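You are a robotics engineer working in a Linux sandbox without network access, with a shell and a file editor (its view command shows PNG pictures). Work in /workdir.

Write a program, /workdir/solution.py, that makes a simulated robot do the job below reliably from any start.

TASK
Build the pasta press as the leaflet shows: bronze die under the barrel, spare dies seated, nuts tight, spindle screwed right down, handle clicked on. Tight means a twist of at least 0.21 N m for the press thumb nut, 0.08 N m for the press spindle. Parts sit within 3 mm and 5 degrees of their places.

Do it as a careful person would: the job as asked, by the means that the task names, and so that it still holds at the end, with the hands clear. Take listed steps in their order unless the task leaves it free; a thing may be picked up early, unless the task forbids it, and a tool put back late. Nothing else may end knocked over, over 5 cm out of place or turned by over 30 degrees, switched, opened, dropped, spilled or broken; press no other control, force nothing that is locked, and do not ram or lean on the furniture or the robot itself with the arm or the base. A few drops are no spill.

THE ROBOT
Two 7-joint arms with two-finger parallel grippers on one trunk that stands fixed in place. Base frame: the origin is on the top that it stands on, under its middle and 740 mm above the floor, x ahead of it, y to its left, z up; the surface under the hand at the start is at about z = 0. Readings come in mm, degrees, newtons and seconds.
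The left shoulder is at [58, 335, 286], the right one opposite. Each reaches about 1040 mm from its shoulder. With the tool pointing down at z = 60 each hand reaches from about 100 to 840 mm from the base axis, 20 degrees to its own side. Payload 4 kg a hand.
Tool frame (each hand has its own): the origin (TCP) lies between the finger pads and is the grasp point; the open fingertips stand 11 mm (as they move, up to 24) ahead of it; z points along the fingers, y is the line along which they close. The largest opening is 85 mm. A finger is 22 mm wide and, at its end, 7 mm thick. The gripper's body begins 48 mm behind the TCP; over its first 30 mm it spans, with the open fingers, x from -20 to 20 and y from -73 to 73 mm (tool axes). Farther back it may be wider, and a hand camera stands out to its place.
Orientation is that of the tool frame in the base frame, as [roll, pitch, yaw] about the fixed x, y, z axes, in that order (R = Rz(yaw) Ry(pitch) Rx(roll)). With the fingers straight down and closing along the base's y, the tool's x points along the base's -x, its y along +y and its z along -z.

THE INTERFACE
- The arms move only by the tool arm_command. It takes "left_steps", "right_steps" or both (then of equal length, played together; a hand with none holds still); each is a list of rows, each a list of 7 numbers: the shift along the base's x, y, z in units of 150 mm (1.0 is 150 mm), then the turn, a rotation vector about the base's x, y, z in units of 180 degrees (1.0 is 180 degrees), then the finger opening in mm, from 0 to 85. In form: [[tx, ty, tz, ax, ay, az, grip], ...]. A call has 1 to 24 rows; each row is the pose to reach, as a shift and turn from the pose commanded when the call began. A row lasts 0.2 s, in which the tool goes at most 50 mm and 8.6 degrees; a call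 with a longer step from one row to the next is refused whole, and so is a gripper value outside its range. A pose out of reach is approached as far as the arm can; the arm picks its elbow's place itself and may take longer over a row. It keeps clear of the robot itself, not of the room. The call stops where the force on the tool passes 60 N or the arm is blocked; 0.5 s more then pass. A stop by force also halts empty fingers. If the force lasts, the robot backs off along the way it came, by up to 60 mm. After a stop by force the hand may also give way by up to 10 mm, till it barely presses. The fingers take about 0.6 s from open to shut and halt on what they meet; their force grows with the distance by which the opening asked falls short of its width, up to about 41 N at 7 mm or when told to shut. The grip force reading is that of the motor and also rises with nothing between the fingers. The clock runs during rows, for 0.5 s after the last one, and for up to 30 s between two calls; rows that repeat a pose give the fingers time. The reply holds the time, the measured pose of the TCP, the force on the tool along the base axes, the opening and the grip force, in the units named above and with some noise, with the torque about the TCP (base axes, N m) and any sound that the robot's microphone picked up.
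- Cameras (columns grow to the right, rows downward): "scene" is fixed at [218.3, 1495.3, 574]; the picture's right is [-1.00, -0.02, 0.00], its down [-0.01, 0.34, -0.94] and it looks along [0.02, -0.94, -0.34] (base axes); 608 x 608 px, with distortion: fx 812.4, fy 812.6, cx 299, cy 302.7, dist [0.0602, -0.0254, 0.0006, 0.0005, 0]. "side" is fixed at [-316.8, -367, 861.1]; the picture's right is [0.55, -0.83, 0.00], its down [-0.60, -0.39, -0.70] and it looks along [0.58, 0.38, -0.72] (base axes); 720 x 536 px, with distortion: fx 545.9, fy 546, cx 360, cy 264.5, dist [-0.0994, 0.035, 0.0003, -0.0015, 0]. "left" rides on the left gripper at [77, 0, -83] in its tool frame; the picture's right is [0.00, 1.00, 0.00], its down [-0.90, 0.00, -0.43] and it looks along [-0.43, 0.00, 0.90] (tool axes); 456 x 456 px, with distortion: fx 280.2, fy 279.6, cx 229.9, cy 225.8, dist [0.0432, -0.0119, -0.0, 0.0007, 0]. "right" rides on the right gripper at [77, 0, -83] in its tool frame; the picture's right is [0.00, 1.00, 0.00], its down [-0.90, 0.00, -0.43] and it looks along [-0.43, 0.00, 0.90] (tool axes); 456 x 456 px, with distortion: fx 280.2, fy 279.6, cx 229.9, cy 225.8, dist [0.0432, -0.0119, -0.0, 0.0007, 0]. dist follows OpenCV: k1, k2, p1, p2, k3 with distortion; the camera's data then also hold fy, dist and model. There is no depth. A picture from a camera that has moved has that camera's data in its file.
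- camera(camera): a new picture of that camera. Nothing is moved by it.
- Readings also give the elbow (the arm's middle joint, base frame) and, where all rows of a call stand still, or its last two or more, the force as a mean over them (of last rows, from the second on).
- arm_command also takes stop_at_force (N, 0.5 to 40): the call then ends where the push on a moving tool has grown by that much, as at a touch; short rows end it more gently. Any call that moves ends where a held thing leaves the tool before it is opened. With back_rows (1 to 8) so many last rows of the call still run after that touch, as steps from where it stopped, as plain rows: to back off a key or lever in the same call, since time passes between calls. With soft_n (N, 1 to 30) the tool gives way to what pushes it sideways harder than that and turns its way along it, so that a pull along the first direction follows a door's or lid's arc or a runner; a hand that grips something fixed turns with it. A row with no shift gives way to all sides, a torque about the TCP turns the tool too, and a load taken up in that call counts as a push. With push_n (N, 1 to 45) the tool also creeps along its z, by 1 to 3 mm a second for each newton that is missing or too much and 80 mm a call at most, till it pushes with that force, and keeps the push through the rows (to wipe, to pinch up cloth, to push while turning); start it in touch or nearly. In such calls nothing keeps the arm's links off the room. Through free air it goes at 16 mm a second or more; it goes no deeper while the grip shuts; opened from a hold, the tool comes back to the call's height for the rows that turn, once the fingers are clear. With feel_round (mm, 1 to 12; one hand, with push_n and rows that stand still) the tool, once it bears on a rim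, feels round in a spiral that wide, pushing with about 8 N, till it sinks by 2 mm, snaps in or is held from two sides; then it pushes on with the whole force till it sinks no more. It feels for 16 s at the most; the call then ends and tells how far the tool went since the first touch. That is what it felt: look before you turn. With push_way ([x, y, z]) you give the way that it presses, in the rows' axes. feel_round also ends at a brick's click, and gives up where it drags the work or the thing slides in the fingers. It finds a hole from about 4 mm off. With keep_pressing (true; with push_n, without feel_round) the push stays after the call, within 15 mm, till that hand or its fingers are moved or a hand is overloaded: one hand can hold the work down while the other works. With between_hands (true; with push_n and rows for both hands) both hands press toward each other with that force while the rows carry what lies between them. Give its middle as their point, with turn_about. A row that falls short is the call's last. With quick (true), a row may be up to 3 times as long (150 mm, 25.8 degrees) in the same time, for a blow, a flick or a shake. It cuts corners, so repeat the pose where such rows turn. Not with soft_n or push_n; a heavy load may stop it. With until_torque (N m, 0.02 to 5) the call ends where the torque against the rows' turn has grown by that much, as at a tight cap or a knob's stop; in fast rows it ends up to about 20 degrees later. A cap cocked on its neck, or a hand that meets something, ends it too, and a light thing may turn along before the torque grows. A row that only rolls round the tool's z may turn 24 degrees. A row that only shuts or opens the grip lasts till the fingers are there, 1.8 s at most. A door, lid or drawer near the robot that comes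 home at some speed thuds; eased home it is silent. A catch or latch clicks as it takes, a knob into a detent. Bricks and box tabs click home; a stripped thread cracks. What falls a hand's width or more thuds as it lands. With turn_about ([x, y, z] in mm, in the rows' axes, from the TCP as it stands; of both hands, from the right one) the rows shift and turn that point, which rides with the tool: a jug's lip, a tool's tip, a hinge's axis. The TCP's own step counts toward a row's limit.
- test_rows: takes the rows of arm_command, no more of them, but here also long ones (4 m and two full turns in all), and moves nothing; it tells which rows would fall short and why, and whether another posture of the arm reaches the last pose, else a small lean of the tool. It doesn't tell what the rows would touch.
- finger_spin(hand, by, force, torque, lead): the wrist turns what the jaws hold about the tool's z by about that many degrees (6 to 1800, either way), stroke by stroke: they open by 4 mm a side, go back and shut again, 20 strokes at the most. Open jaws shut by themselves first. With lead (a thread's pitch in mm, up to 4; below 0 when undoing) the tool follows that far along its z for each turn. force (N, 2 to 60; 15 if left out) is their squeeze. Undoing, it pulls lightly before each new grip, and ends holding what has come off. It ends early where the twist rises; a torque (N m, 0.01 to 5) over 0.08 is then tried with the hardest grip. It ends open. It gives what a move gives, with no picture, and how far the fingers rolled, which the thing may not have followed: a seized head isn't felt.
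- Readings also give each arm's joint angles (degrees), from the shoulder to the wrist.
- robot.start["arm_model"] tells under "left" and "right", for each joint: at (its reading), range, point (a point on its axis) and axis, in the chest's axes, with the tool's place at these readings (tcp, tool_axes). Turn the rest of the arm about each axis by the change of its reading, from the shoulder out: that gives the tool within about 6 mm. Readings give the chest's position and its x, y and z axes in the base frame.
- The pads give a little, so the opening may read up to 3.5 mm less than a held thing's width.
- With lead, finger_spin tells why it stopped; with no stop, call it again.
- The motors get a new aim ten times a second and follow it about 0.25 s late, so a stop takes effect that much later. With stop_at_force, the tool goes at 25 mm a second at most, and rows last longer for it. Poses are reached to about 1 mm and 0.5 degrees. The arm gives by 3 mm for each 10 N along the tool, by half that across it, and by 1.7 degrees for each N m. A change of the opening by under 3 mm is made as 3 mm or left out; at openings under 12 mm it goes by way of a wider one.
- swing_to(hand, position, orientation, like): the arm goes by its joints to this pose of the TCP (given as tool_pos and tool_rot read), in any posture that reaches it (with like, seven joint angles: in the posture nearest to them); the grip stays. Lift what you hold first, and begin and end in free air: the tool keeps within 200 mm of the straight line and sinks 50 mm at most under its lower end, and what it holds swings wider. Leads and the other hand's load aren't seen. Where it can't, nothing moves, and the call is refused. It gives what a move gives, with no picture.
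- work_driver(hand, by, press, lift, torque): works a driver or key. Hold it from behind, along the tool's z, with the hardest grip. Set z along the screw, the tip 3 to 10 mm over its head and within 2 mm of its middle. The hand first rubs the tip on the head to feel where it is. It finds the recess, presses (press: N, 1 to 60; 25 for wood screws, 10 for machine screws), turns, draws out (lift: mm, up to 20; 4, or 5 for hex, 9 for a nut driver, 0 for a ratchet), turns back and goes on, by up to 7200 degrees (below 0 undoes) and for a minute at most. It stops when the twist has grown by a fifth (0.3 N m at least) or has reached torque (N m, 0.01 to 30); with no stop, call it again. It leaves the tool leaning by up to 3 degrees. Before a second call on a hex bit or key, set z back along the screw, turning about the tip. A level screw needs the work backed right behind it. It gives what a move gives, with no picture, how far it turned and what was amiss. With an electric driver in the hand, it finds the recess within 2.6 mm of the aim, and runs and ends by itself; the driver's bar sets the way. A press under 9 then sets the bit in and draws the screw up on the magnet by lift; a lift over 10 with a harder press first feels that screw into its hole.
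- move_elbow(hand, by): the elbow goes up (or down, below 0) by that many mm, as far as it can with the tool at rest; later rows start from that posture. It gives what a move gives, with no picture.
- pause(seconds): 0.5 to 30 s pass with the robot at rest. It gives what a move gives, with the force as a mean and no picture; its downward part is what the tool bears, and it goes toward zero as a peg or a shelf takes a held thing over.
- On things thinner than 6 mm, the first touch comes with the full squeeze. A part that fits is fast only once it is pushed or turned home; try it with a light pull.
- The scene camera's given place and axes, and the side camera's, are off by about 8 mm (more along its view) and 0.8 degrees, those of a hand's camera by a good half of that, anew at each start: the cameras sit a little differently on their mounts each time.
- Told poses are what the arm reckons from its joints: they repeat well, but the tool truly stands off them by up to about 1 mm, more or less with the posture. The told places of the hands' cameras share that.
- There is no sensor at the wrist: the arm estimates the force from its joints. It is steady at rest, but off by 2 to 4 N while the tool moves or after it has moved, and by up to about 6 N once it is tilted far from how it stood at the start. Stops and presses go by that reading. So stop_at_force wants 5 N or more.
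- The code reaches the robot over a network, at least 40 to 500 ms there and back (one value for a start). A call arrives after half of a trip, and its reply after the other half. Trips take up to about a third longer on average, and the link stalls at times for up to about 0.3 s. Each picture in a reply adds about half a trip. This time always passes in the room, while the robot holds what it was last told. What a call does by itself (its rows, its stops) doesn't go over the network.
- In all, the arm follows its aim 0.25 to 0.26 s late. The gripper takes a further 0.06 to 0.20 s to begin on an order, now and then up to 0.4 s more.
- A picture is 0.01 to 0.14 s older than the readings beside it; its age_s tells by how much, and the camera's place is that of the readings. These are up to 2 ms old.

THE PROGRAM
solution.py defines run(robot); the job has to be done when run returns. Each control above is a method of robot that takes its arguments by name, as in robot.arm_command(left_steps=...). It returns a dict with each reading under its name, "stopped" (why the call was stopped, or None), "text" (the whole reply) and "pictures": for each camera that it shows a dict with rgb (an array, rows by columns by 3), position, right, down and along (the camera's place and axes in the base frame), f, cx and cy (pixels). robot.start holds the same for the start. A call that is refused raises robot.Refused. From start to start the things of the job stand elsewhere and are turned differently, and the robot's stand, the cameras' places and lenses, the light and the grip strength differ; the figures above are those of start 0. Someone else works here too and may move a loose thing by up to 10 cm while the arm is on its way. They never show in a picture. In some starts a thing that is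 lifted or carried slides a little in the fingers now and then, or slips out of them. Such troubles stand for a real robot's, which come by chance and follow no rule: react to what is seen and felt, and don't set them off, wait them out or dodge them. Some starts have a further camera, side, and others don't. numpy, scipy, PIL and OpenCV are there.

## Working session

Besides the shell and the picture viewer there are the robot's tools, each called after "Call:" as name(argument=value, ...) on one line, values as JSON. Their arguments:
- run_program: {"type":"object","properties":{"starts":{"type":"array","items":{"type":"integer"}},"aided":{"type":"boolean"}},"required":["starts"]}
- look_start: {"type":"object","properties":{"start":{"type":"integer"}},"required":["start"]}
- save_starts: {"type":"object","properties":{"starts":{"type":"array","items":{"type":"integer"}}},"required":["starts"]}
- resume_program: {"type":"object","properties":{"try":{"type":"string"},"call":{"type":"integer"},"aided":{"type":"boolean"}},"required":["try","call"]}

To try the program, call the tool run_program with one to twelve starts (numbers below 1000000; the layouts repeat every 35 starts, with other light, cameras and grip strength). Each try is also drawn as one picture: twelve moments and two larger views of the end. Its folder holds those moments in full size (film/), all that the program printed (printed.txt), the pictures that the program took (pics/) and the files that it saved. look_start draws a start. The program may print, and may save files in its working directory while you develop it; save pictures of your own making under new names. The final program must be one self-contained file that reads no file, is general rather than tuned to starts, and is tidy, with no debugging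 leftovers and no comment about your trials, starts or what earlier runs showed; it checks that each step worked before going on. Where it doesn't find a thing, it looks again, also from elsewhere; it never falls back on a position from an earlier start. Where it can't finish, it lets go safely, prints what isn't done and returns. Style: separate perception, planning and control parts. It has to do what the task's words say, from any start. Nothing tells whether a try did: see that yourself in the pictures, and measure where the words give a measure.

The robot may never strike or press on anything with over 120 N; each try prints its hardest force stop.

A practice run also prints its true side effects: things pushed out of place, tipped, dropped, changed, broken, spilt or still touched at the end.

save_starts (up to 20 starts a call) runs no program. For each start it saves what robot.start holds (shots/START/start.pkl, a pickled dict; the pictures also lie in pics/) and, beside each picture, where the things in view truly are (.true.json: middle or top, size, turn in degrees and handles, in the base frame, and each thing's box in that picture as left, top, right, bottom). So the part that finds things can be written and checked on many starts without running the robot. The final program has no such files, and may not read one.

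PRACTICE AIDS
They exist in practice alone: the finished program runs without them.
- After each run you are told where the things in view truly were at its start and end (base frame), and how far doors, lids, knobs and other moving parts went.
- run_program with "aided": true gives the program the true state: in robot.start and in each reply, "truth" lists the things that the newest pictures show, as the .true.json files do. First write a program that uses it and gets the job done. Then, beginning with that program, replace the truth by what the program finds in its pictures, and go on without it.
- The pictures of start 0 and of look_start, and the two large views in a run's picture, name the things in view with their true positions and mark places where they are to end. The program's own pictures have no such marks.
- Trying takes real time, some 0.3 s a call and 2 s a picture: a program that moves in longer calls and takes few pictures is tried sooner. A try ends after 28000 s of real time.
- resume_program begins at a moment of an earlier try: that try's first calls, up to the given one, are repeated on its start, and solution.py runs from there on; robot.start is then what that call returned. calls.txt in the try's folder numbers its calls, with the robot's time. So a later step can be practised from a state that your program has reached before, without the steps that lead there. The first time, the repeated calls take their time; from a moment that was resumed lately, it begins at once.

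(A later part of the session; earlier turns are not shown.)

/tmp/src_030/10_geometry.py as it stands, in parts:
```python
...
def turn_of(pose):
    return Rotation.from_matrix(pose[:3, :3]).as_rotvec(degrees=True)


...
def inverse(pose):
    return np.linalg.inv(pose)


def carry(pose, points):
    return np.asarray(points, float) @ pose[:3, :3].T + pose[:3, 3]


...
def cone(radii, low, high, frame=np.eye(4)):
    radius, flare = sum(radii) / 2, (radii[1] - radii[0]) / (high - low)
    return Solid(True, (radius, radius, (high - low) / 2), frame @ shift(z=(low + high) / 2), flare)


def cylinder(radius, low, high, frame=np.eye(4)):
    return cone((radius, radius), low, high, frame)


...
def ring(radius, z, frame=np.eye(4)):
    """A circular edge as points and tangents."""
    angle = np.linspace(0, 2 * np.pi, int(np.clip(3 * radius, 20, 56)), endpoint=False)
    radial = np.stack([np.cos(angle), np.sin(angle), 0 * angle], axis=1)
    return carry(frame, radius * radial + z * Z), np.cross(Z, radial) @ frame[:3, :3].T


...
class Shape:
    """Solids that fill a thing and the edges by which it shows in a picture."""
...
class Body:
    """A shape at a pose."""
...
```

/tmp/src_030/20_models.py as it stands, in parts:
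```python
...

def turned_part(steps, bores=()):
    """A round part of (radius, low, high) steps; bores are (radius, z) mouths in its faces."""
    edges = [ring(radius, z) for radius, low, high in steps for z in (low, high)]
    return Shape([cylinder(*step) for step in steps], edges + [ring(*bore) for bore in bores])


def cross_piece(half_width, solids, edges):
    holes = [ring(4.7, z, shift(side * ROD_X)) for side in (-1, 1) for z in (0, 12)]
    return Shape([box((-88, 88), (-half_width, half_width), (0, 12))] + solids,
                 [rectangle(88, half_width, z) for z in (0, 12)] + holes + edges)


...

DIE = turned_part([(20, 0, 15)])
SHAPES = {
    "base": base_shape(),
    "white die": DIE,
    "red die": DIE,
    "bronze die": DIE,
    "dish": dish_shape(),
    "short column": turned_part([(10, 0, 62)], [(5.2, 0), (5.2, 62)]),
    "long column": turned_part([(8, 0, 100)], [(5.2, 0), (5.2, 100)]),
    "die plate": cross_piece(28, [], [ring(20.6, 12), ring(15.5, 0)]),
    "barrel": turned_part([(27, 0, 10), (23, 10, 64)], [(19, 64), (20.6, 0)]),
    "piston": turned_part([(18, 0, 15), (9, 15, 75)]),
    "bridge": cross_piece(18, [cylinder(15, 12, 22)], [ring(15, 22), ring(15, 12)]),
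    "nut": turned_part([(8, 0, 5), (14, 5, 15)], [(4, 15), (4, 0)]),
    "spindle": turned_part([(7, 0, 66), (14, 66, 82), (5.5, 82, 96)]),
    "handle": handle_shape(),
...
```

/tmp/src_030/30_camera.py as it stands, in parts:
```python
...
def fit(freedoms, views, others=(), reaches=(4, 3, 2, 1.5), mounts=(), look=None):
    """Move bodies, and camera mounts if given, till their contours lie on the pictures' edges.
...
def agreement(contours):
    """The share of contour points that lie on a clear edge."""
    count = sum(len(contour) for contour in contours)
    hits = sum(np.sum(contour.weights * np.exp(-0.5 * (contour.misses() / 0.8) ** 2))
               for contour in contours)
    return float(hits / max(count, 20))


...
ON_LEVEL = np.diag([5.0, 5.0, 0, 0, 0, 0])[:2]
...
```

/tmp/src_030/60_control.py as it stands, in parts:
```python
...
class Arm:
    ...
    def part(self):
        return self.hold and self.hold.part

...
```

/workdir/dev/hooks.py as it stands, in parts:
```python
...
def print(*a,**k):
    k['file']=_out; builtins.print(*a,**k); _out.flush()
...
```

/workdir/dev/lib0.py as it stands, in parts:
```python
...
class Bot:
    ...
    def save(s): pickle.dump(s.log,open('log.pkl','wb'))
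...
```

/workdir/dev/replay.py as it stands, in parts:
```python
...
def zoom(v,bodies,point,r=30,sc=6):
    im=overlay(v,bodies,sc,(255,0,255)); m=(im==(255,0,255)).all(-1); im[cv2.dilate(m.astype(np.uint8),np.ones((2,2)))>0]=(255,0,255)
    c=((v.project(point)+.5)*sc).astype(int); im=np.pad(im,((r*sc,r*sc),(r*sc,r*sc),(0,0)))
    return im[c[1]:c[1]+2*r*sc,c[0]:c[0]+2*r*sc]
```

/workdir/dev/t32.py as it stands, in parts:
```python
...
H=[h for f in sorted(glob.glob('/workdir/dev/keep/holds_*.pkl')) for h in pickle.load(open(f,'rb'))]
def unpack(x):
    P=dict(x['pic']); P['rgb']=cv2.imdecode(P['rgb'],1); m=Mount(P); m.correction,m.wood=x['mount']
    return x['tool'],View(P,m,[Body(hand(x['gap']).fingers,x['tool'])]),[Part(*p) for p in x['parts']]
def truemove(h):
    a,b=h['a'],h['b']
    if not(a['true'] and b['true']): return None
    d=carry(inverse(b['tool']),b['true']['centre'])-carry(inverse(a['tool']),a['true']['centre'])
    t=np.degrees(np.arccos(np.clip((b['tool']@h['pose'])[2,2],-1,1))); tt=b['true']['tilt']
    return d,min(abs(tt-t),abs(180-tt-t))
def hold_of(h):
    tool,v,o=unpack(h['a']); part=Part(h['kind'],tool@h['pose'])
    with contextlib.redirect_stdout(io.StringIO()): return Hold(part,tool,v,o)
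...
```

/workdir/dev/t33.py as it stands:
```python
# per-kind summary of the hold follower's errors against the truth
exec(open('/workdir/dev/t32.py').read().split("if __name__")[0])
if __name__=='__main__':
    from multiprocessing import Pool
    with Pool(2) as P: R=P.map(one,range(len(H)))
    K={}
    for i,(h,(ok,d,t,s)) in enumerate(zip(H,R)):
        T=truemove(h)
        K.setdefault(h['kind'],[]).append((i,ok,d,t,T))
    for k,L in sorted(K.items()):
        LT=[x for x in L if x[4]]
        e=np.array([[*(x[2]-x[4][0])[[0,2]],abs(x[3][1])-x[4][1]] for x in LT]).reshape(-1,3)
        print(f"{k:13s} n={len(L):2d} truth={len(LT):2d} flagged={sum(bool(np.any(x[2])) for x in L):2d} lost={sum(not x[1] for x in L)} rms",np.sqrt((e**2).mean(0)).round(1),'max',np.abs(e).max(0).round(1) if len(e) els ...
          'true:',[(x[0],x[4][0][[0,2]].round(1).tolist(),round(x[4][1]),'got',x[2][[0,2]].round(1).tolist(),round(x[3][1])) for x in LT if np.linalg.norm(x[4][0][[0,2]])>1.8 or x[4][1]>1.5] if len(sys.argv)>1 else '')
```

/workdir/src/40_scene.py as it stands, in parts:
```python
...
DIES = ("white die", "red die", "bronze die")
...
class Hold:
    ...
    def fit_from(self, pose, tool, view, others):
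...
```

```bash
cd /workdir && cat > dev/t34.py <<'EOF'
exec(open('/workdir/dev/t32.py').read().split("if __name__")[0])
def qfit(hold,pose,tool,view,others,rows,reaches=((8,5,3),(3,2,2))):
    body=Body(hold.part.shape,tool@pose)
    for r in reaches: c=fit({body:rows},[view],others,r)
    return agreement(c),inverse(tool)@body.pose
def two(i):
    h=H[i]; hold=hold_of(h); m=hold.part.shape.middle; out=[]
    for x in (h['a'],h['b']):
        tool,v,o=unpack(x)
        along,closing,ahead=tool[:3,:3].T
        q0,_=qfit(hold,hold.pose,tool,v,o,0*ON_LEVEL,((2,),))
        rows=np.array([[*along*1.5,0,0,0],[*closing/2,0,0,0],[*ahead*1.5,0,0,0]])
        q1,s1=qfit(hold,hold.pose,tool,v,o,rows)
        q2,s2=hold.fit_from(hold.pose,tool,v,o)
        out.append((q0,q1,q2,(carry(s1,m)-carry(hold.pose,m))[[0,2]],(carry(s2,m)-carry(hold.pose,m))[[0,2]],turn_of(s2@inverse(hold.pose))[1]))
    return out
if __name__=='__main__':
    from multiprocessing import Pool
    idx=[i for i,h in enumerate(H) if any(k in h['kind'] for k in sys.argv[1:])]
    with Pool(2) as P: R=P.map(two,idx)
    for i,r in zip(idx,R):
        T=truemove(H[i])
        if H[i]['k']==1: print(i,H[i]['kind'][:5],'true',T and (T[0][[0,2]].round(1).tolist(),round(T[1])),*['| %.2f %.2f %.2f %s %s %.0f'%(a,b,c,d.round(1).tolist(),e.round(1).tolist(),f) for a,b,c,d,e,f in r])
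EOF
python3 dev/t34.py "red die" "bronze"
```

```text
2 red d true ([0.9, 0.8], 0) | 0.31 0.53 0.60 [-2.1, 4.1] [-1.9, 4.3] -2 | 0.26 0.59 0.73 [-2.7, 4.1] [-1.8, 2.7] 3
11 bronz true ([0.4, 0.6], 0) | 0.41 0.36 0.47 [-0.7, 1.3] [-2.3, 2.4] -3 | 0.34 0.40 0.60 [-0.9, 1.9] [-2.5, 3.5] -4
22 red d true ([-0.7, 0.4], 0) | 0.35 0.47 0.52 [-3.0, 5.2] [-0.4, 2.1] 3 | 0.38 0.59 0.75 [-2.1, 4.6] [-1.6, 3.7] 3
27 bronz true ([0.6, 1.1], 0) | 0.41 0.64 0.66 [-3.9, 6.5] [-2.0, 4.2] 2 | 0.41 0.49 0.67 [-1.0, 3.6] [-2.7, 6.0] -3
40 red d true ([0.8, 0.4], 0) | 0.37 0.40 0.40 [-0.7, 1.3] [-0.7, 1.4] 0 | 0.19 0.44 0.62 [-2.9, 2.5] [-2.3, 1.4] 3
45 bronz true ([0.3, 0.4], 0) | 0.52 0.53 0.53 [-0.6, 1.0] [-1.4, 1.9] -1 | 0.48 0.56 0.71 [-2.9, 3.4] [-2.3, 2.2] 3
63 red d true ([-0.3, 0.1], 0) | 0.55 0.62 0.66 [-0.9, 1.2] [-2.1, 2.5] -2 | 0.37 0.55 0.76 [-3.1, 3.1] [-2.6, 2.0] 4
69 bronz true ([-0.1, 0.2], 1) | 0.57 0.57 0.65 [-2.9, 3.0] [-2.5, 2.2] 3 | 0.51 0.63 0.75 [-0.7, 0.5] [-2.2, 2.2] -2
82 red d true ([0.2, 0.0], 0) | 0.46 0.48 0.57 [-0.6, 0.9] [-2.1, 2.4] -2 | 0.50 0.51 0.79 [-1.8, 1.6] [-0.9, 0.1] 3
88 bronz true ([0.2, 1.0], 0) | 0.35 0.54 0.68 [-1.5, 4.1] [-0.6, 2.6] 3 | 0.43 0.66 0.76 [-1.7, 4.1] [-0.8, 2.7] 3
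99 red d true ([0.2, 0.8], 0) | 0.41 0.50 0.58 [-1.1, 3.3] [-1.3, 3.2] -2 | 0.38 0.64 0.71 [-1.2, 2.6] [-0.8, 1.7] 3
105 bronz true ([0.4, 0.2], 0) | 0.56 0.62 0.67 [-0.8, 1.3] [-2.7, 3.6] -2 | 0.50 0.60 0.76 [-2.8, 3.3] [-2.5, 3.4] -2
119 red d true ([-0.5, 0.9], 0) | 0.38 0.48 0.52 [-2.3, 4.7] [-2.0, 4.1] 2 | 0.43 0.59 0.76 [-1.7, 4.7] [-1.3, 3.7] 4
124 bronz true ([-0.7, 0.7], 1) | 0.26 0.49 0.57 [-0.4, 3.3] [-2.1, 5.2] -2 | 0.34 0.60 0.71 [-0.4, 3.5] [-1.9, 5.2] -2
140 red d true ([0.2, 0.6], 0) | 0.35 0.39 0.36 [-0.9, 1.1] [-2.5, 2.9] -2 | 0.40 0.60 0.71 [-1.8, 2.1] [-1.1, 0.8] 3
146 red d true ([-0.4, 0.2], 2) | 0.53 0.67 0.67 [-1.1, 1.6] [-0.9, 1.4] 0 | 0.40 0.61 0.72 [-1.7, 2.0] [-0.4, -0.2] 5
154 bronz true ([0.3, -0.0], 1) | 0.40 0.43 0.45 [-0.6, 0.9] [-2.5, 2.9] -2 | 0.39 0.42 0.53 [-0.4, 1.0] [-2.0, 2.3] -3
```

```bash
cd /workdir && cat > dev/t35.py <<'EOF'
exec(open('/workdir/dev/t32.py').read().split("if __name__")[0])
rows=[]
for i in map(int,sys.argv[1:]):
    h=H[i]; hold=hold_of(h); ims=[]
    for x in (h['a'],h['b']):
        tool,v,o=unpack(x); b=Body(hold.part.shape,tool@hold.pose)
        c=carry(tool,[0,0,20.]); ims+=[zoom(v,[b],c,75,3)]
    ims+=[zoom(v,[],c,75,3)]
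    rows.append(np.hstack(ims))
Image.fromarray(np.vstack(rows)).save('/workdir/view/a.png')
EOF
python3 dev/t35.py 63 69
```

```text
(no output)
```

View /workdir/view/a.png

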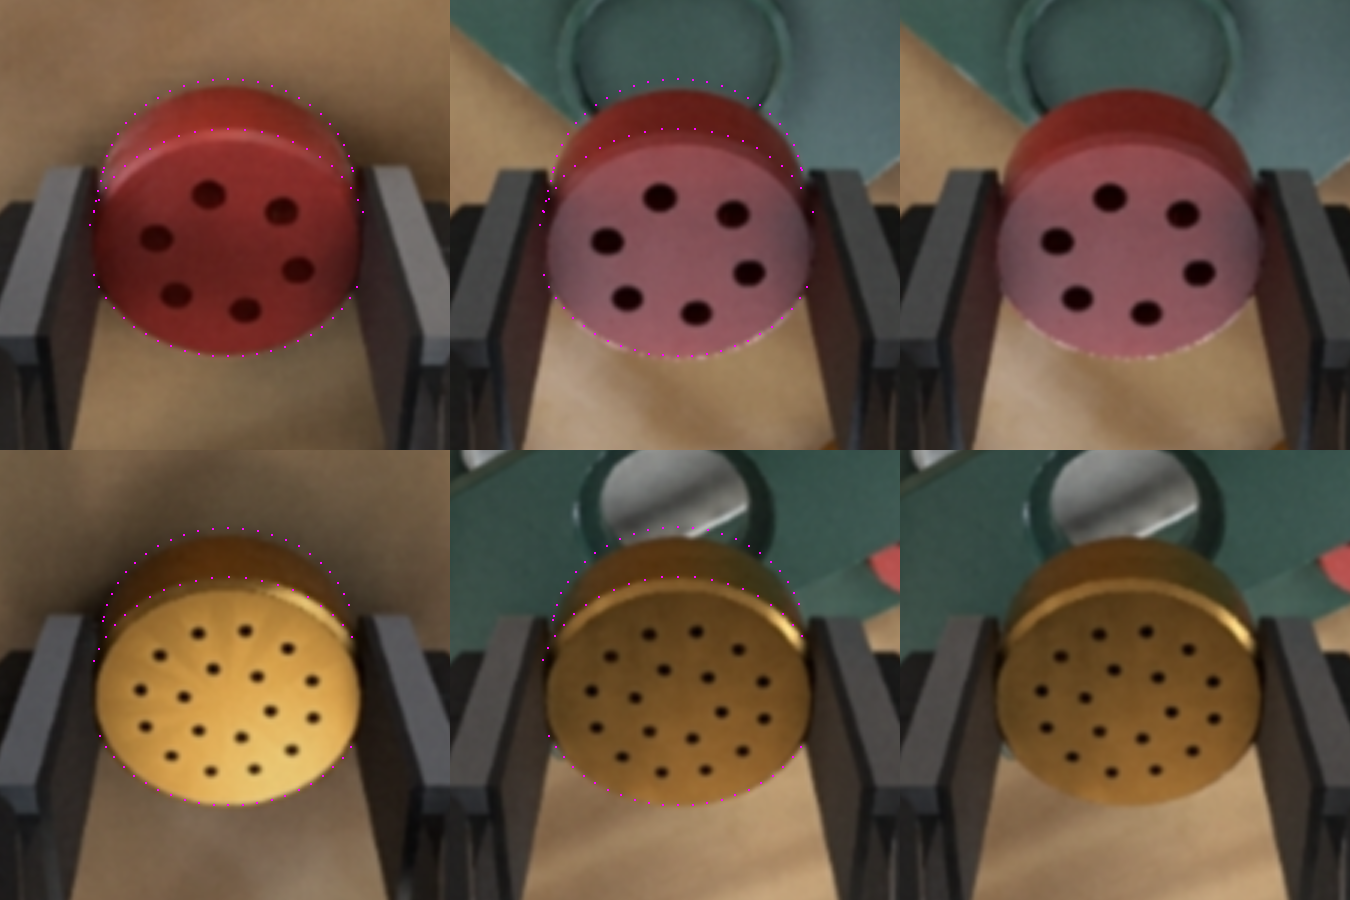

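```bash
cd /workdir && sed -n 95,265p src/10_geometry.py
```

```text
    return float(np.degrees(np.arccos(np.clip(cosine, -1, 1))))


def alike(a, b, length, angle):
    return distance(a, b) < length and angle_between(a, b) < angle


POINTING_DOWN = np.diag([1.0, -1.0, -1.0, 1.0])


def tool_pose(position, yaw, lean=0.0):
    """The tool pointing down with its camera toward `yaw`, leaning toward the camera's side."""
    return planar(*position, yaw) @ turn(Y * lean) @ POINTING_DOWN


class Solid:
    """A box, or a round solid whose radius grows along its z by `flare`, by half sizes and pose."""

    def __init__(self, round_, half, pose, flare=0.0):
        self.round = round_
        self.half = np.array(half, float)
        self.pose = pose
        self.flare = flare
        self.from_body = inverse(pose)

    def radius(self, z):
        return self.half[0] + self.flare * z

    def distance(self, points):
        """Signed distance of points, given in the body's frame."""
        local = carry(self.from_body, points)
        if self.round:
            over = np.stack([np.hypot(local[..., 0], local[..., 1]) - self.radius(local[..., 2]),
                             np.abs(local[..., 2]) - self.half[2]], axis=-1)
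        else:
            over = np.abs(local) - self.half
        return np.linalg.norm(np.maximum(over, 0), axis=-1) + np.minimum(over.max(axis=-1), 0)

    def hides(self, eye, points, grow):
        """Which points lie behind the solid, grown by so much, as seen from the eye."""
        eye = carry(self.from_body, eye)
        ray = carry(self.from_body, points) - eye
        ray[np.abs(ray) < 1e-9] = 1e-9
        half = self.half + grow
        one, other = (-half - eye) / ray, (half - eye) / ray
        enter, leave = np.minimum(one, other), np.maximum(one, other)
        if self.round:
            radius, widening = self.radius(eye[2]) + grow, self.flare * ray[:, 2]
            a = ray[:, 0] ** 2 + ray[:, 1] ** 2 - widening ** 2
            b = ray[:, :2] @ eye[:2] - widening * radius
            root = np.sqrt(np.maximum(b * b - a * (eye[:2] @ eye[:2] - radius ** 2), 0))
            enter[:, 0] = enter[:, 1] = np.where((a < 0) & (widening < 0), 0, (-b - root) / a)
            leave[:, 0] = leave[:, 1] = np.where((a < 0) & (widening > 0), 1, (-b + root) / a)
        return np.maximum(enter.max(axis=1), 0) < np.minimum(leave.min(axis=1), 1)

    def surface(self, spacing):
        """Points spread over the surface, in the body's frame."""
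        x, y, z = (np.linspace(-h, h, int(np.ceil(2 * h / spacing)) + 1) for h in self.half)
        grid = np.stack(np.meshgrid(x, y, z), axis=-1).reshape(-1, 3)
        grid = grid[(np.abs(grid) > self.half - 1e-6).any(axis=1)]
        if self.round:
            square = np.abs(grid[:, :2]).max(axis=1, keepdims=True)
            grid[:, :2] = unit(grid[:, :2]) * square * self.radius(grid[:, 2:]) / self.half[0]
        return carry(self.pose, grid)


def box(xs, ys, zs):
    low, high = np.array([xs, ys, zs], float).T
    return Solid(False, np.abs(high - low) / 2, shift(*(low + high) / 2))


def cone(radii, low, high, frame=np.eye(4)):
    radius, flare = sum(radii) / 2, (radii[1] - radii[0]) / (high - low)
    return Solid(True, (radius, radius, (high - low) / 2), frame @ shift(z=(low + high) / 2), flare)


def cylinder(radius, low, high, frame=np.eye(4)):
    return cone((radius, radius), low, high, frame)


def frame_along(start, end):
    """A pose at one point whose z runs toward another."""
    return shift(*start) @ turn(swing_between(Z, unit(end - start)))


def ring(radius, z, frame=np.eye(4)):
    """A circular edge as points and tangents."""
    angle = np.linspace(0, 2 * np.pi, int(np.clip(3 * radius, 20, 56)), endpoint=False)
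    radial = np.stack([np.cos(angle), np.sin(angle), 0 * angle], axis=1)
    return carry(frame, radius * radial + z * Z), np.cross(Z, radial) @ frame[:3, :3].T


def line(start, end, spacing=4.0):
    """A straight edge as points and tangents."""
    start, end = np.array(start, float), np.array(end, float)
    count = max(2, int(np.linalg.norm(end - start) / spacing))
    along = (np.arange(count)[:, None] + 0.5) / count
    return start + along * (end - start), np.tile(unit(end - start), (count, 1))


def joined(edges):
    return tuple(np.concatenate(parts) for parts in zip(*edges))


def rectangle(half_x, half_y, z, corner=1.5):
    """The straight stretches of a level rectangle's sides."""
    x, y = half_x - corner, half_y - corner
    return joined([line((-x, s * half_y, z), (x, s * half_y, z)) for s in (-1, 1)]
                  + [line((s * half_x, -y, z), (s * half_x, y, z)) for s in (-1, 1)])


class Shape:
    """Solids that fill a thing and the edges by which it shows in a picture."""

    def __init__(self, solids, edges=None, spacing=7.0):
        self.solids = solids
        self.edges = joined(edges) if edges else (np.zeros((0, 3)), np.zeros((0, 3)))
        self.skins = [solid.surface(spacing) for solid in solids]
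        self.points = np.concatenate(self.skins)
        self.hull = self.points[spatial.ConvexHull(self.points).vertices]
        self.low, self.high = self.points.min(axis=0), self.points.max(axis=0)
        self.middle = (self.low + self.high) / 2
        self.radius = float(np.linalg.norm(self.points - self.middle, axis=1).max())

    def distance(self, points):
        return np.min([solid.distance(points) for solid in self.solids], axis=0)

    def hides(self, eye, points, grow=0.0):
        return np.any([solid.hides(eye, points, grow) for solid in self.solids], axis=0)

    def contour(self, eye):
        """The fixed edges and the flanks of the round solids, as seen from the eye."""
        edges = [self.edges]
        for solid in self.solids:
            x, y, z = carry(solid.from_body, eye)
            half, cosine = solid.half[2] - 1, solid.radius(z) / max(np.hypot(x, y), 1e-9)
            if solid.round and half > 1.4 and abs(cosine) < 0.67:
                for side in (-1, 1):
                    angle = np.arctan2(y, x) + side * np.arccos(cosine)
                    radial = np.array([np.cos(angle), np.sin(angle), 0])
                    ends = [solid.radius(level) * radial + level * Z for level in (-half, half)]
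                    edges.append(line(*carry(solid.pose, ends), spacing=2.5))
        return joined(edges)


class Body:
    """A shape at a pose."""

    def __init__(self, shape, pose):
        self.shape = shape
        self.pose = pose

    @property
    def middle(self):
        return carry(self.pose, self.shape.middle)

    @property
    def points(self):
        return carry(self.pose, self.shape.points)

    def distance(self, points):
        return self.shape.distance(carry(inverse(self.pose), points))

    def hides(self, eye, points, grow=0.0):
        rays, offset = unit(points - eye), self.middle - eye
        near = offset @ offset - (rays @ offset) ** 2 < (self.shape.radius + abs(grow)) ** 2
        hidden = np.zeros(len(points), bool)
        if near.any():
            back = inverse(self.pose)
            hidden[near] = self.shape.hides(carry(back, eye), carry(back, points[near]), grow)
        return hidden
```

```bash
cd /workdir && python3 - <<'EOF'
exec(open('/workdir/dev/t32.py').read().split("if __name__")[0])
for k in ('short column','long column','piston','barrel','nut','spindle'): print(k,[i for i,h in enumerate(H) if h['kind']==k][:9])
EOF
```

```text
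short column [8, 9, 24, 25, 42, 43, 66, 67, 85]
long column [14, 15, 31, 32, 49, 50, 73, 74, 91]
piston [13, 30, 48, 72, 90, 107, 126, 156]
barrel [12, 29, 47, 71, 89, 106, 125, 155]
nut [17, 18, 34, 35, 52, 53, 76, 77, 94]
spindle [19, 36, 54, 78, 96, 113, 132, 162, 163]
```

```bash
cd /workdir && cat > dev/t35.py <<'EOF'
exec(open('/workdir/dev/t32.py').read().split("if __name__")[0])
ims=[]
for i in map(int,sys.argv[1:]):
    h=H[i]; hold=hold_of(h)
    tool,v,o=unpack(h['b']); b=Body(hold.part.shape,tool@hold.pose)
    ims+=[zoom(v,[b],b.middle,80,3)]
while len(ims)%3: ims.append(ims[0]*0)
Image.fromarray(np.vstack([np.hstack(ims[i:i+3]) for i in range(0,len(ims),3)])).save('/workdir/view/a.png')
EOF
python3 dev/t35.py 66 73 72 71 76 78
```

```text
(no output)
```

View /workdir/view/a.png

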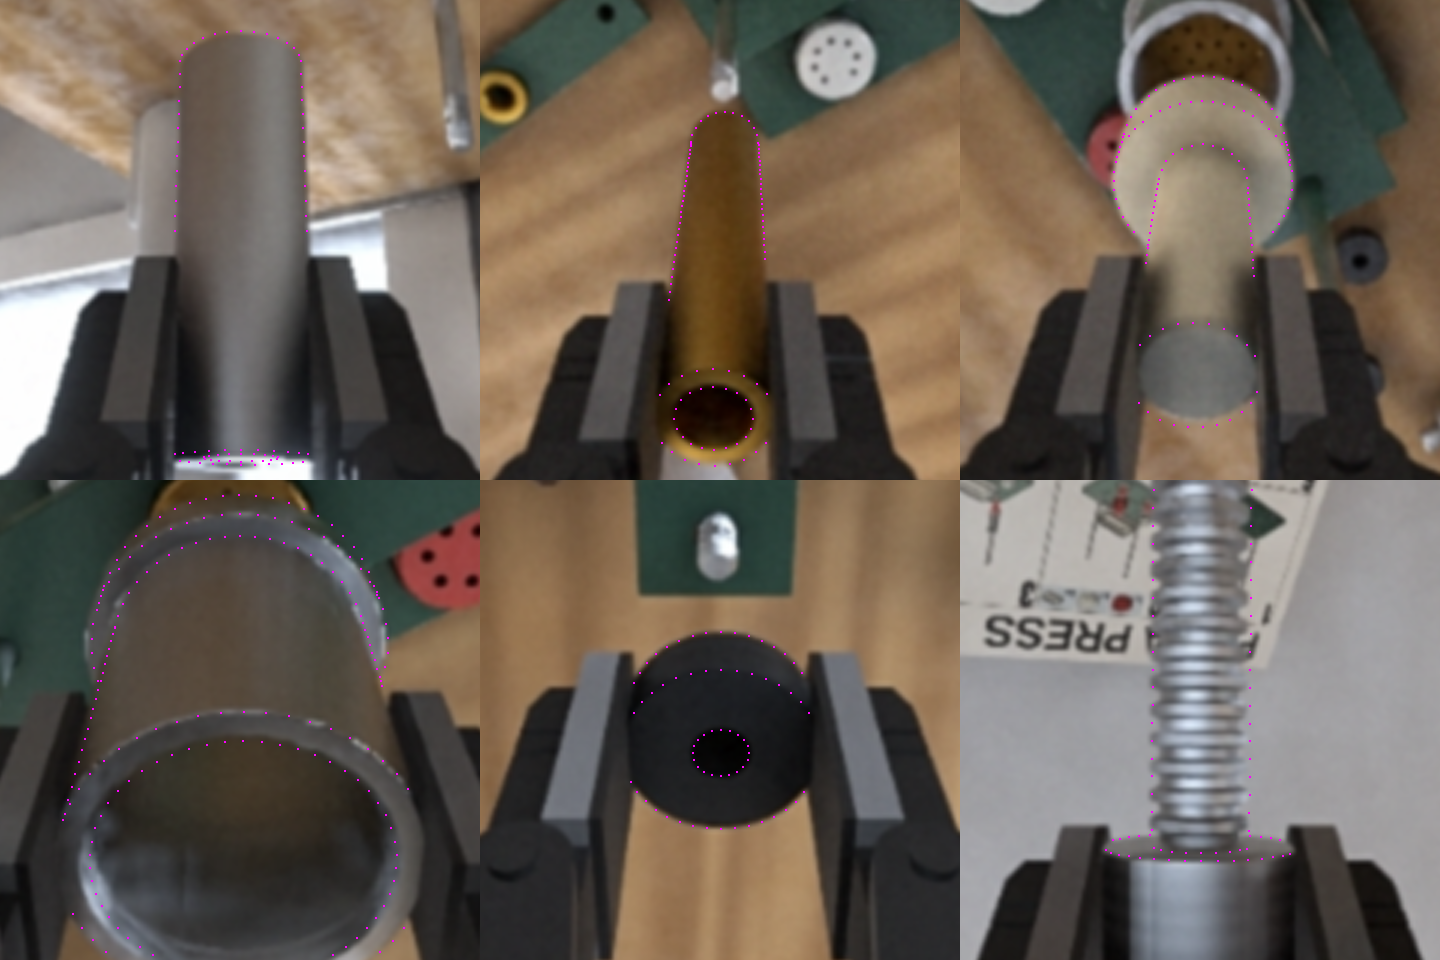

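```bash
cd /workdir && cp -r src /tmp/src_031 && cat > dev/t36.py <<'EOF'
exec(open('/workdir/dev/t34.py').read().split("if __name__==")[0])
def chamfered(r,lo,hi,c0,c1):
    return Shape([cone((r-c0,r),lo,lo+c0),cylinder(r,lo+c0,hi-c1),cone((r,r-c1),hi-c1,hi)],[ring(r-c0,lo),ring(r,lo+c0),ring(r,hi-c1),ring(r-c1,hi)])
if __name__=='__main__':
    from multiprocessing import Pool
    idx=[i for i,h in enumerate(H) if h['kind'] in DIES and h['k']==1]
    for c0,c1 in ((0,0),(.8,.8),(1,1),(1.5,1),(1.5,1.5),(2,1)):
        if c0:
            for k in DIES: SHAPES[k]=chamfered(20,0,15,c0,c1)
        with Pool(2) as P: R=P.map(two,idx)
        for j in (0,1):
            A=np.array([[r[j][0],r[j][2],*r[j][4],r[j][5]] for r in R]); print(c0,c1,'ab'[j],A.mean(0).round(2),A.std(0).round(2))
EOF
python3 dev/t36.py
```

```text
0 0 a [ 0.46  0.62 -1.74  2.62 -0.42] [0.09 0.12 0.68 1.02 2.14]
0 0 b [ 0.37  0.72 -1.58  2.04  2.04] [0.08 0.07 0.66 1.52 2.57]
0.8 0.8 a [ 0.56  0.63 -0.7   1.03 -0.3 ] [0.13 0.11 0.6  0.95 0.84]
0.8 0.8 b [ 0.49  0.65 -0.52  0.72  0.51] [0.1  0.07 0.82 1.32 1.29]
1 1 a [ 0.64  0.69 -0.29  0.46 -0.18] [0.13 0.11 0.59 0.95 0.52]
1 1 b [ 0.54  0.7  -0.18  0.27  0.22] [0.11 0.08 0.78 1.16 0.82]
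1.5 1 a [0.63 0.68 0.01 0.06 0.14] [0.12 0.11 0.62 0.94 0.55]
1.5 1 b [ 0.54  0.68  0.14 -0.14  0.55] [0.12 0.08 0.8  1.17 0.82]
1.5 1.5 a [ 0.57  0.68  0.7  -1.16  0.  ] [0.11 0.1  0.53 0.87 0.58]
1.5 1.5 b [ 0.51  0.69  0.65 -1.03 -0.38] [0.13 0.07 0.67 0.96 0.54]
2 1 a [ 0.61  0.66  0.28 -0.27  0.43] [0.12 0.11 0.71 0.95 0.6 ]
2 1 b [ 0.52  0.65  0.44 -0.5   0.82] [0.12 0.08 0.84 1.17 0.82]
```

```bash
cd /workdir && cat > dev/t36.py <<'EOF'
exec(open('/workdir/dev/t34.py').read().split("if __name__==")[0])
def prof(P,bores=()):
    return Shape([cone((a[0],b[0]),a[1],b[1]) for a,b in zip(P,P[1:]) if b[1]>a[1]],[ring(*p) for p in [*P,*bores]])
def col(r,h,c): return prof([(r-c,0),(r,c),(r,h-c),(r-c,h)],[(5.2,0),(5.2,h)])
V={'piston':[None,prof([(18,0),(18,15),(9,15),(9,74),(8,75)]),prof([(17,0),(18,1),(18,15),(9,15),(9,74),(8,75)]),prof([(17,0),(18,1),(18,14),(17,15),(9,15),(9,74),(8,75)]),prof([(17.5,0),(18.5,1),(18.5,15),(9,15),(9,74),(8,75)]),prof([(18.5,0),(18.5,15),(9,15),(9,75)])],
'short column':[None,col(10,62,.5),col(10,62,1)],'long column':[None,col(8,100,.5),col(8,100,1)],
'nut':[None,prof([(8,0),(8,5),(14,5),(14,14),(13,15)],[(4,15),(4,0)]),prof([(8,0),(8,5),(13,5),(14,6),(14,14),(13,15)],[(4,15),(4,0)])]}
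if __name__=='__main__':
    from multiprocessing import Pool
    for k,L in V.items():
      idx=[i for i,h in enumerate(H) if h['kind']==k and h['k']==1]
      for n,s in enumerate(L):
        if s: SHAPES[k]=s
        with Pool(2) as P: R=P.map(two,idx)
        A=np.array([[[r[j][0],r[j][2],*r[j][4],r[j][5]] for j in (0,1)] for r in R]); print(k,n,A[:,0].mean(0).round(2),A[:,1].mean(0).round(2),'diff std',(A[:,1]-A[:,0]).std(0)[2:].round(2))
EOF
python3 dev/t36.py
```

```text
piston 0 [ 0.64  0.68  0.77 -0.31 -1.43] [ 0.49  0.59  0.82 -0.68 -1.01] diff std [0.55 0.39 1.14]
piston 1 [ 0.63  0.66  0.42 -0.35 -0.73] [ 0.49  0.57  0.61 -0.74 -0.65] diff std [0.31 0.28 0.16]
piston 2 [ 0.63  0.66  0.4  -0.44 -0.53] [ 0.48  0.56  0.77 -1.01 -0.53] diff std [0.36 0.37 0.23]
piston 3 [ 0.5   0.54  1.18 -1.79 -1.26] [ 0.37  0.48  1.7  -2.66 -1.27] diff std [0.48 0.44 0.42]
piston 4 [ 0.56  0.64 -1.05  2.31  0.22] [ 0.46  0.55 -0.98  2.1   0.5 ] diff std [0.45 0.43 0.35]
piston 5 [ 0.57  0.66 -0.9   2.94 -0.37] [ 0.45  0.58 -0.82  2.66 -0.11] diff std [0.54 0.41 0.85]
short column 0 [ 0.44  0.59 -0.39  1.2   3.48] [ 0.48  0.72 -0.85  1.58  2.79] diff std [0.89 1.13 2.17]
short column 1 [ 0.42  0.54 -0.67  1.08  3.93] [ 0.44  0.68 -0.54  0.76  3.2 ] diff std [0.85 1.27 2.68]
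short column 2 [ 0.41  0.5  -0.37  0.81  2.78] [ 0.43  0.65 -0.38  0.72  3.25] diff std [0.52 1.09 1.98]
long column 0 [ 0.73  0.76 -0.8   0.46 -0.47] [ 0.61  0.73 -0.33  0.82  0.25] diff std [0.66 0.72 0.7 ]
long column 1 [ 0.7   0.71 -0.42 -0.35 -0.88] [ 0.59  0.71  0.27 -0.04  0.  ] diff std [1.   1.11 0.8 ]
long column 2 [ 0.59  0.63 -0.57 -0.01 -0.42] [ 0.53  0.64 -0.05  0.48  0.48] diff std [1.11 1.37 1.17]
nut 0 [ 0.7   0.74 -0.28  0.43  0.64] [ 0.58  0.77 -0.64  1.1  -0.1 ] diff std [0.43 1.2  0.86]
nut 1 [ 0.5   0.6   1.2  -1.35 -2.83] [ 0.44  0.61  0.59 -0.48 -2.91] diff std [0.62 1.39 0.59]
nut 2 [ 0.45  0.64  2.25 -2.53 -2.08] [ 0.39  0.65  1.83 -1.86 -2.38] diff std [0.45 1.16 0.48]
```

```bash
cd /workdir && cat dev/ed.py && python3 - <<'EOF'
exec(open('/workdir/dev/ed.py').read())
import re
f='/workdir/src/20_models.py'
s=open(f).read()
a=s.index('def turned_part'); b=s.index('def cross_piece')
s=s[:a]+'''def turned_part(corners, bores=()):
    """A round part by the (radius, z) corners of its profile, from below, and the mouths of its bores."""
    solids = [cone((lower, upper), low, high)
              for (lower, low), (upper, high) in itertools.pairwise(corners) if high > low]
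    return Shape(solids, [ring(*corner) for corner in (*corners, *bores)])


'''+s[b:]
for o,n in [
('turned_part([(20, 0, 15)])','turned_part([(19, 0), (20, 1), (20, 14), (19, 15)])'),
('[(10, 0, 62)]','[(10, 0), (10, 62)]'),
('[(8, 0, 100)]','[(8, 0), (8, 100)]'),
('[(27, 0, 10), (23, 10, 64)]','[(27, 0), (27, 10), (23, 10), (23, 64)]'),
('[(18, 0, 15), (9, 15, 75)]','[(18, 0), (18, 15), (9, 15), (9, 74), (8, 75)]'),
('[(8, 0, 5), (14, 5, 15)]','[(8, 0), (8, 5), (14, 5), (14, 15)]'),
('[(7, 0, 66), (14, 66, 82), (5.5, 82, 96)]','[(7, 0), (7, 66), (14, 66), (14, 82), (5.5, 82), (5.5, 96)]')]:
    assert s.count(o)==1,o; s=s.replace(o,n)
open(f,'w').write(s)
EOF
grep -n "pairwise" src/*.py | head; python3 dev/t33.py; grep -rn "python" runs/031_start59/printed.txt | head -3
```

```text
def sub(p,old,new,cnt=1):
    s=open(p).read(); assert old in s,(p,old); open(p,'w').write(s.replace(old,new,cnt))
def between(p,a,b,new):
    s=open(p).read(); i=s.index(a); j=s.index(b,i) if b else len(s); open(p,'w').write(s[:i]+new+s[j:])
src/20_models.py:18:              for (lower, low), (upper, high) in itertools.pairwise(corners) if high > low]
barrel        n= 8 truth= 8 flagged= 1 lost=0 rms [0.8 0.7 0.4] max [1.3 1.3 0.9] true: 
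bridge        n= 8 truth= 8 flagged= 1 lost=0 rms [0.4 0.6 0.5] max [0.8 1.6 0.9] true: 
bronze die    n=11 truth=11 flagged= 3 lost=0 rms [0.7 0.5 0.5] max [1.6 1.  0.9] true: 
die plate     n= 8 truth= 8 flagged= 1 lost=0 rms [0.3 0.8 0.6] max [0.6 1.8 0.9] true: 
dish          n=13 truth=13 flagged= 4 lost=0 rms [1.4 1.9 1.2] max [3.4 5.4 3.9] true: 
handle        n= 8 truth= 0 flagged= 1 lost=0 rms [nan nan nan] max  true: 
long column   n=16 truth=16 flagged=10 lost=0 rms [0.9 0.9 0.9] max [1.7 1.9 2.4] true: 
nut           n=16 truth=16 flagged= 4 lost=0 rms [0.8 0.5 0.6] max [1.3 0.8 1.5] true: 
piston        n= 8 truth= 8 flagged= 0 lost=0 rms [0.3 0.7 0.5] max [0.5 1.1 0.8] true: 
red die       n=19 truth=19 flagged= 6 lost=0 rms [0.9 1.1 1.3] max [1.9 2.1 4.3] true: 
short column  n=16 truth=16 flagged= 7 lost=0 rms [1.3 1.4 0.8] max [2.4 2.7 3. ] true: 
spindle       n= 9 truth= 9 flagged= 5 lost=0 rms [0.8 1.3 0.4] max [1.6 2.2 0.7] true: 
white die     n=25 truth=25 flagged= 4 lost=0 rms [0.4 0.5 0.6] max [0.8 1.3 1.4] true: 
```

```bash
cd /workdir && sed -i 's/itertools.pairwise(corners)/zip(corners, corners[1:])/' src/20_models.py && cat dev/surv.py | head -60; sed -n 1,40p dev/dry2.py; ls runs | wc -l; ls runs/*/log.pkl runs/*/survey*.pkl 2>/dev/null | wc -l; du -sh runs; df -h /workdir | tail -1
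```

```text
# replay of the survey on logged pictures
exec(open('/workdir/dev/replay.py').read())
import resource,io,contextlib
def survey(run):
    L=logof(run); S=pickle.load(open(f'/workdir/runs/{run}/state00.pkl','rb'))
    f=Fake.__new__(Fake); f.start=dict(L['start']); f.r=dict(f.start); b=Builder(f); crew,sc=b.crew,b.scene; DEV.crew=crew
    views=[crew.view(a,L['start']['pictures'][a.name]) for a in crew.arms]; T={}
    E=[e for e in L['log'] if e['n']<=S['n']]
    for e in E:
        crew.link.readings.update(e['readings']); views.append(crew.view(getattr(crew,e['hand']),e['picture']))
    _L.clear()
    t=time.time(); sc.find_walls(views[:10]); sc.find_large(views[:10]); q=sc.calibrate(views); sc.find_small(sc.table(views))
    s=int(run.split('start')[1]); TP=truth(s%35); DEV.truth=TP
    out=[]
    for p in sc.parts:
        if p.kind in LOOSE_KINDS:
            Ts=[t for t in TP if DEV.NAMES.get(t['name'],t['name'])==p.kind]
            if not Ts: out.append(p.kind+'?'); continue
            tt=min(Ts,key=lambda t:np.linalg.norm(p.middle-t['centre'])); e=p.middle-tt['centre']
            if np.abs(e).max()>1.2 or p.score<.15 or p.kind=='spindle': out.append(f"{p.kind} r{rests(p.kind).index(p.rest)} s{p.score:.2f} q{getattr(p,'quality',0):.2f} e{e.round(1)} tilt{tt['tilt']}/{np.degrees(np.arccos(p.pose[2,2])):.0f}")
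    print(run,len(views),'%.0fs'%(time.time()-t),'q%.2f'%q,'mem',resource.getrusage(0).ru_maxrss//1024,sc.lacks(LOOSE_KINDS),' | '.join(out),flush=True)
    return b,views
if __name__=='__main__':
    from multiprocessing import Pool
    def f(r): survey(r)
    with Pool(2,maxtasksperchild=1) as P: P.map(f,sys.argv[1:],1)
# planning only, on the surveyed scenes of runs: can every step be planned and routed?
exec(open('/workdir/dev/replay.py').read())
import io,contextlib
DEV.snap=DEV.draw=staticmethod(lambda *a:None); DEV.error=staticmethod(lambda p:'')
def surveyed(run,k=0):
    S=pickle.load(open(f'/workdir/runs/{run}/state{k:02d}.pkl','rb')); st=S['start']
    for p in st['pictures'].values(): p['rgb']=np.full((456,456,3),100,np.uint8)
    f=Fake.__new__(Fake); f.start=dict(st); f.r={**st,'text':'','stopped':None}; f.k={h:kin_of(st,h) for h in('left','right')}; f.log=[]
    b=Builder(f); sc=b.scene; sc.right_wall,sc.far_wall=S['walls']; DEV.crew=b.crew
    for kind,pose,fitted,rest in S['parts']:
        p=Part(kind,pose); p.step=None if fitted is None else STEPS[fitted]; p.rest=None if rest is None else rests(kind)[rest]; sc.parts.append(p)
    for a in b.crew.arms:
        a.camera=S[a.name][3]; f.set(a.name,S[a.name][2]); a.home=S[a.name][2]
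    b.crew.link.readings.update(f.r); b.crew.working=set()
    for a in b.crew.arms: a.aim=a.pose
    return b
def dry(run,upto=99):
    b=surveyed(run); c=b.carrier; sc=b.scene
    out=[];t=time.time();stage=''
    for st in STEPS[:upto]:
        try:
            tag=''
            for rep in range(2):
                with contextlib.redirect_stdout(io.StringIO()):
                    plan=c.plan(st.kind,GRIPS[st.kind],c.to_place(st)); direct=bool(plan)
                    if not plan and not rep: plan=c.plan(st.kind,GRIPS[st.kind]+SHIFTING_GRIPS[st.kind],c.to_free_spot)
                if not plan: raise Trouble('no plan'+tag)
                arm,part,grip,reach=plan
                arm.grip(grip.opening); stage='pick'; b.crew.hover(arm,reach); arm.grip(grip.width); arm.move(reach.top)
                h=arm.hold=Hold.__new__(Hold); h.part,h.pose=part,inverse(grip.pose)
                r2=(c.to_place(st) if direct else c.to_free_spot)(b.crew.reacher(arm,part),grip,part)
                stage='place'; b.crew.hover(arm,r2); arm.grip(grip.opening); arm.move(r2.top); arm.hold=None
                tag+=f"{arm.name[0]}{reach.merit:.0f}/{r2.merit:.0f}"+(f"c{grip.cost:.0f}" if grip.cost else '')
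                if direct: break
                tag+='>>'; part.pose=r2.tool@inverse(grip.pose)
            if '>>' in tag or min(reach.merit,r2.merit)<8: out.append(f"{st.kind}:{tag}")
        except Trouble as e:
            out.append(f"**{st.kind}: {e} {stage}**"); part=([p for p in sc.all(st.kind) if not p.fitted]+[Part(st.kind,np.eye(4))])[0]
        part.pose=sc.one('base').pose@st.place; part.step=st
        for a in b.crew.arms: a.hold=None
85
43
1.9G	runs
/dev/vda        252G  3.6G   78G   5% /
```

```bash
cd /workdir && ls runs/*/log.pkl | sed 's/runs.//;s/.log.pkl//' | tr '\n' ' '; echo; ls runs/*/state00.pkl | sed 's/runs.//;s/.state00.pkl//' | tr '\n' ' '; cat src/70_scout.py
```

```text
004_start0 008_start0 009_start24 009_start6 010_start0 010_start10 010_start2 010_start3 010_start4 010_start5 010_start6 010_start7 011_start0 012_start0 013_start0 013_start3 013_start7 014_start7 015_start0 019_start0 020_start0 021_start0 022_start0 024_start0 028_start59 028_start61 028_start62 028_start63 028_start64 028_start65 028_start66 028_start67 028_start68 028_start69 029_start61 031_start107 031_start108 031_start109 031_start110 031_start111 031_start112 031_start113 031_start59 
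011_start0 013_start0 013_start2 013_start3 013_start7 014_start0 014_start2 014_start3 014_start7 023_start10 023_start11 023_start12 023_start14 023_start4 023_start5 023_start6 023_start7 023_start8 023_start9 024_start0 025_start0 026_start15 026_start16 026_start17 026_start18 026_start19 026_start20 026_start21 026_start22 028_start59 028_start61 028_start62 028_start63 028_start64 028_start65 028_start66 028_start67 028_start68 028_start69 031_start107 031_start108 031_start109 031_start110 031_start111 031_start112 031_start113 031_start59 

# ======================================================================================
# Control: looking round
# ======================================================================================

CEILING = Body(Shape([box((120, 760), (-800, 800), (234, 235))], spacing=25), np.eye(4))


class Scout:
    """Takes the hand cameras where they are needed to keep the scene up to date."""

    def __init__(self, crew):
        self.crew, self.scene = crew, crew.scene

    def view(self, arm, target, away, yaw, spread=90):
        """A view of a point on the table from so far away, turned about that way, if one can be had."""
        options = sorted(itertools.product(np.linspace(-spread, spread, 7), (0, 12, -12, 24, -24, 36)),
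                         key=lambda option: abs(option[0]) + 2 * abs(option[1]))
        inward = unit(np.array([400, arm.kinematics.shoulder[1] / 2]) - target)
        self.crew.engage(arm)
        poses = [viewpoint(arm.camera, (*target + step * inward, 0), away + back, yaw + more, lean)
                 for step, back in ((0, 0), (0, 60), (90, 0), (0, 130)) for more, lean in options]
        return [self.crew.look(arm)] if self.crew.travel(arm, poses, room=20.0) else []

    def sweep(self, yaw=0):
        """Views that cover the whole table."""
        views = []
        for arm, lanes in ((self.crew.left, (1040, 770)), (self.crew.right, (500, 230))):
            for x, lane in ((490, 0), (190, 0), (190, 1), (490, 1)):
                views += self.view(arm, np.array([x, self.scene.right_wall + lanes[lane]]), 420, yaw)
        return views

    def circle(self, arm, target, yaws, away=380):
        out = heading(target[:2] - arm.kinematics.shoulder[:2])
        return [view for yaw in yaws for view in self.view(arm, target[:2], away, out + yaw, spread=20)]

    def survey(self):
        """Find the walls and all parts, and calibrate the cameras on the way."""
        crew, scene = self.crew, self.scene
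        views = [crew.view(arm, crew.link.robot.start["pictures"][arm.name]) for arm in crew.arms]
        scene.unknown = [CEILING]
        scene.find_walls(views)
        for yaw in (0, 90, -90):
            views += self.sweep(yaw)
            scene.find_walls(views)
            scene.find_large(views)
            if not scene.lacks(("leaflet", "base")):
                break
        if not scene.one("base"):
            raise Trouble("the base of the press is not to be seen")
        for arm in (crew.right, crew.left):
            views += self.circle(arm, scene.one("base").middle, (-135, -45, 45, 135))
        scene.calibrate(views)
        scene.find_small(scene.table(views))
        print("survey", scene.lacks(LOOSE_KINDS))  # dev
        if scene.lacks(LOOSE_KINDS):
            scene.find_small(scene.table(views + self.sweep(90)))
            print("survey again", scene.lacks(LOOSE_KINDS))  # dev
        scene.unknown = []
        crew.rest(crew.left)

    def inspect(self, part):
        """Look at a part from close by and from several sides; False if it isn't there."""
        views = []
        for arm in sorted(self.crew.arms, key=lambda arm: arm not in self.crew.working):
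            if len(views) < 3:
                views += self.circle(arm, part.middle, (-110, 0, 110, 180), away=230)
        return len(views) < 2 or self.scene.find_anew(part, views)

    def update(self, views, least, step):
        self.scene.forget_missing(views)
        for _ in range(3):
            if all([self.inspect(part) for part in self.scene.find_lacking(views, least, step)]):
                break

    def look_again(self, arm, spot, step):
        """Look round a spot where something has changed, and over the whole table if need be."""
        self.scene.unknown = []
        views = self.circle(arm, spot, (-70, 0, 70))
        self.update(views, 2 * LIKELY, step)
        for yaw in (0, 90):
            if self.scene.lacks([step.kind]):
                views += self.sweep(yaw)
                self.update(views, LIKELY, step)
```

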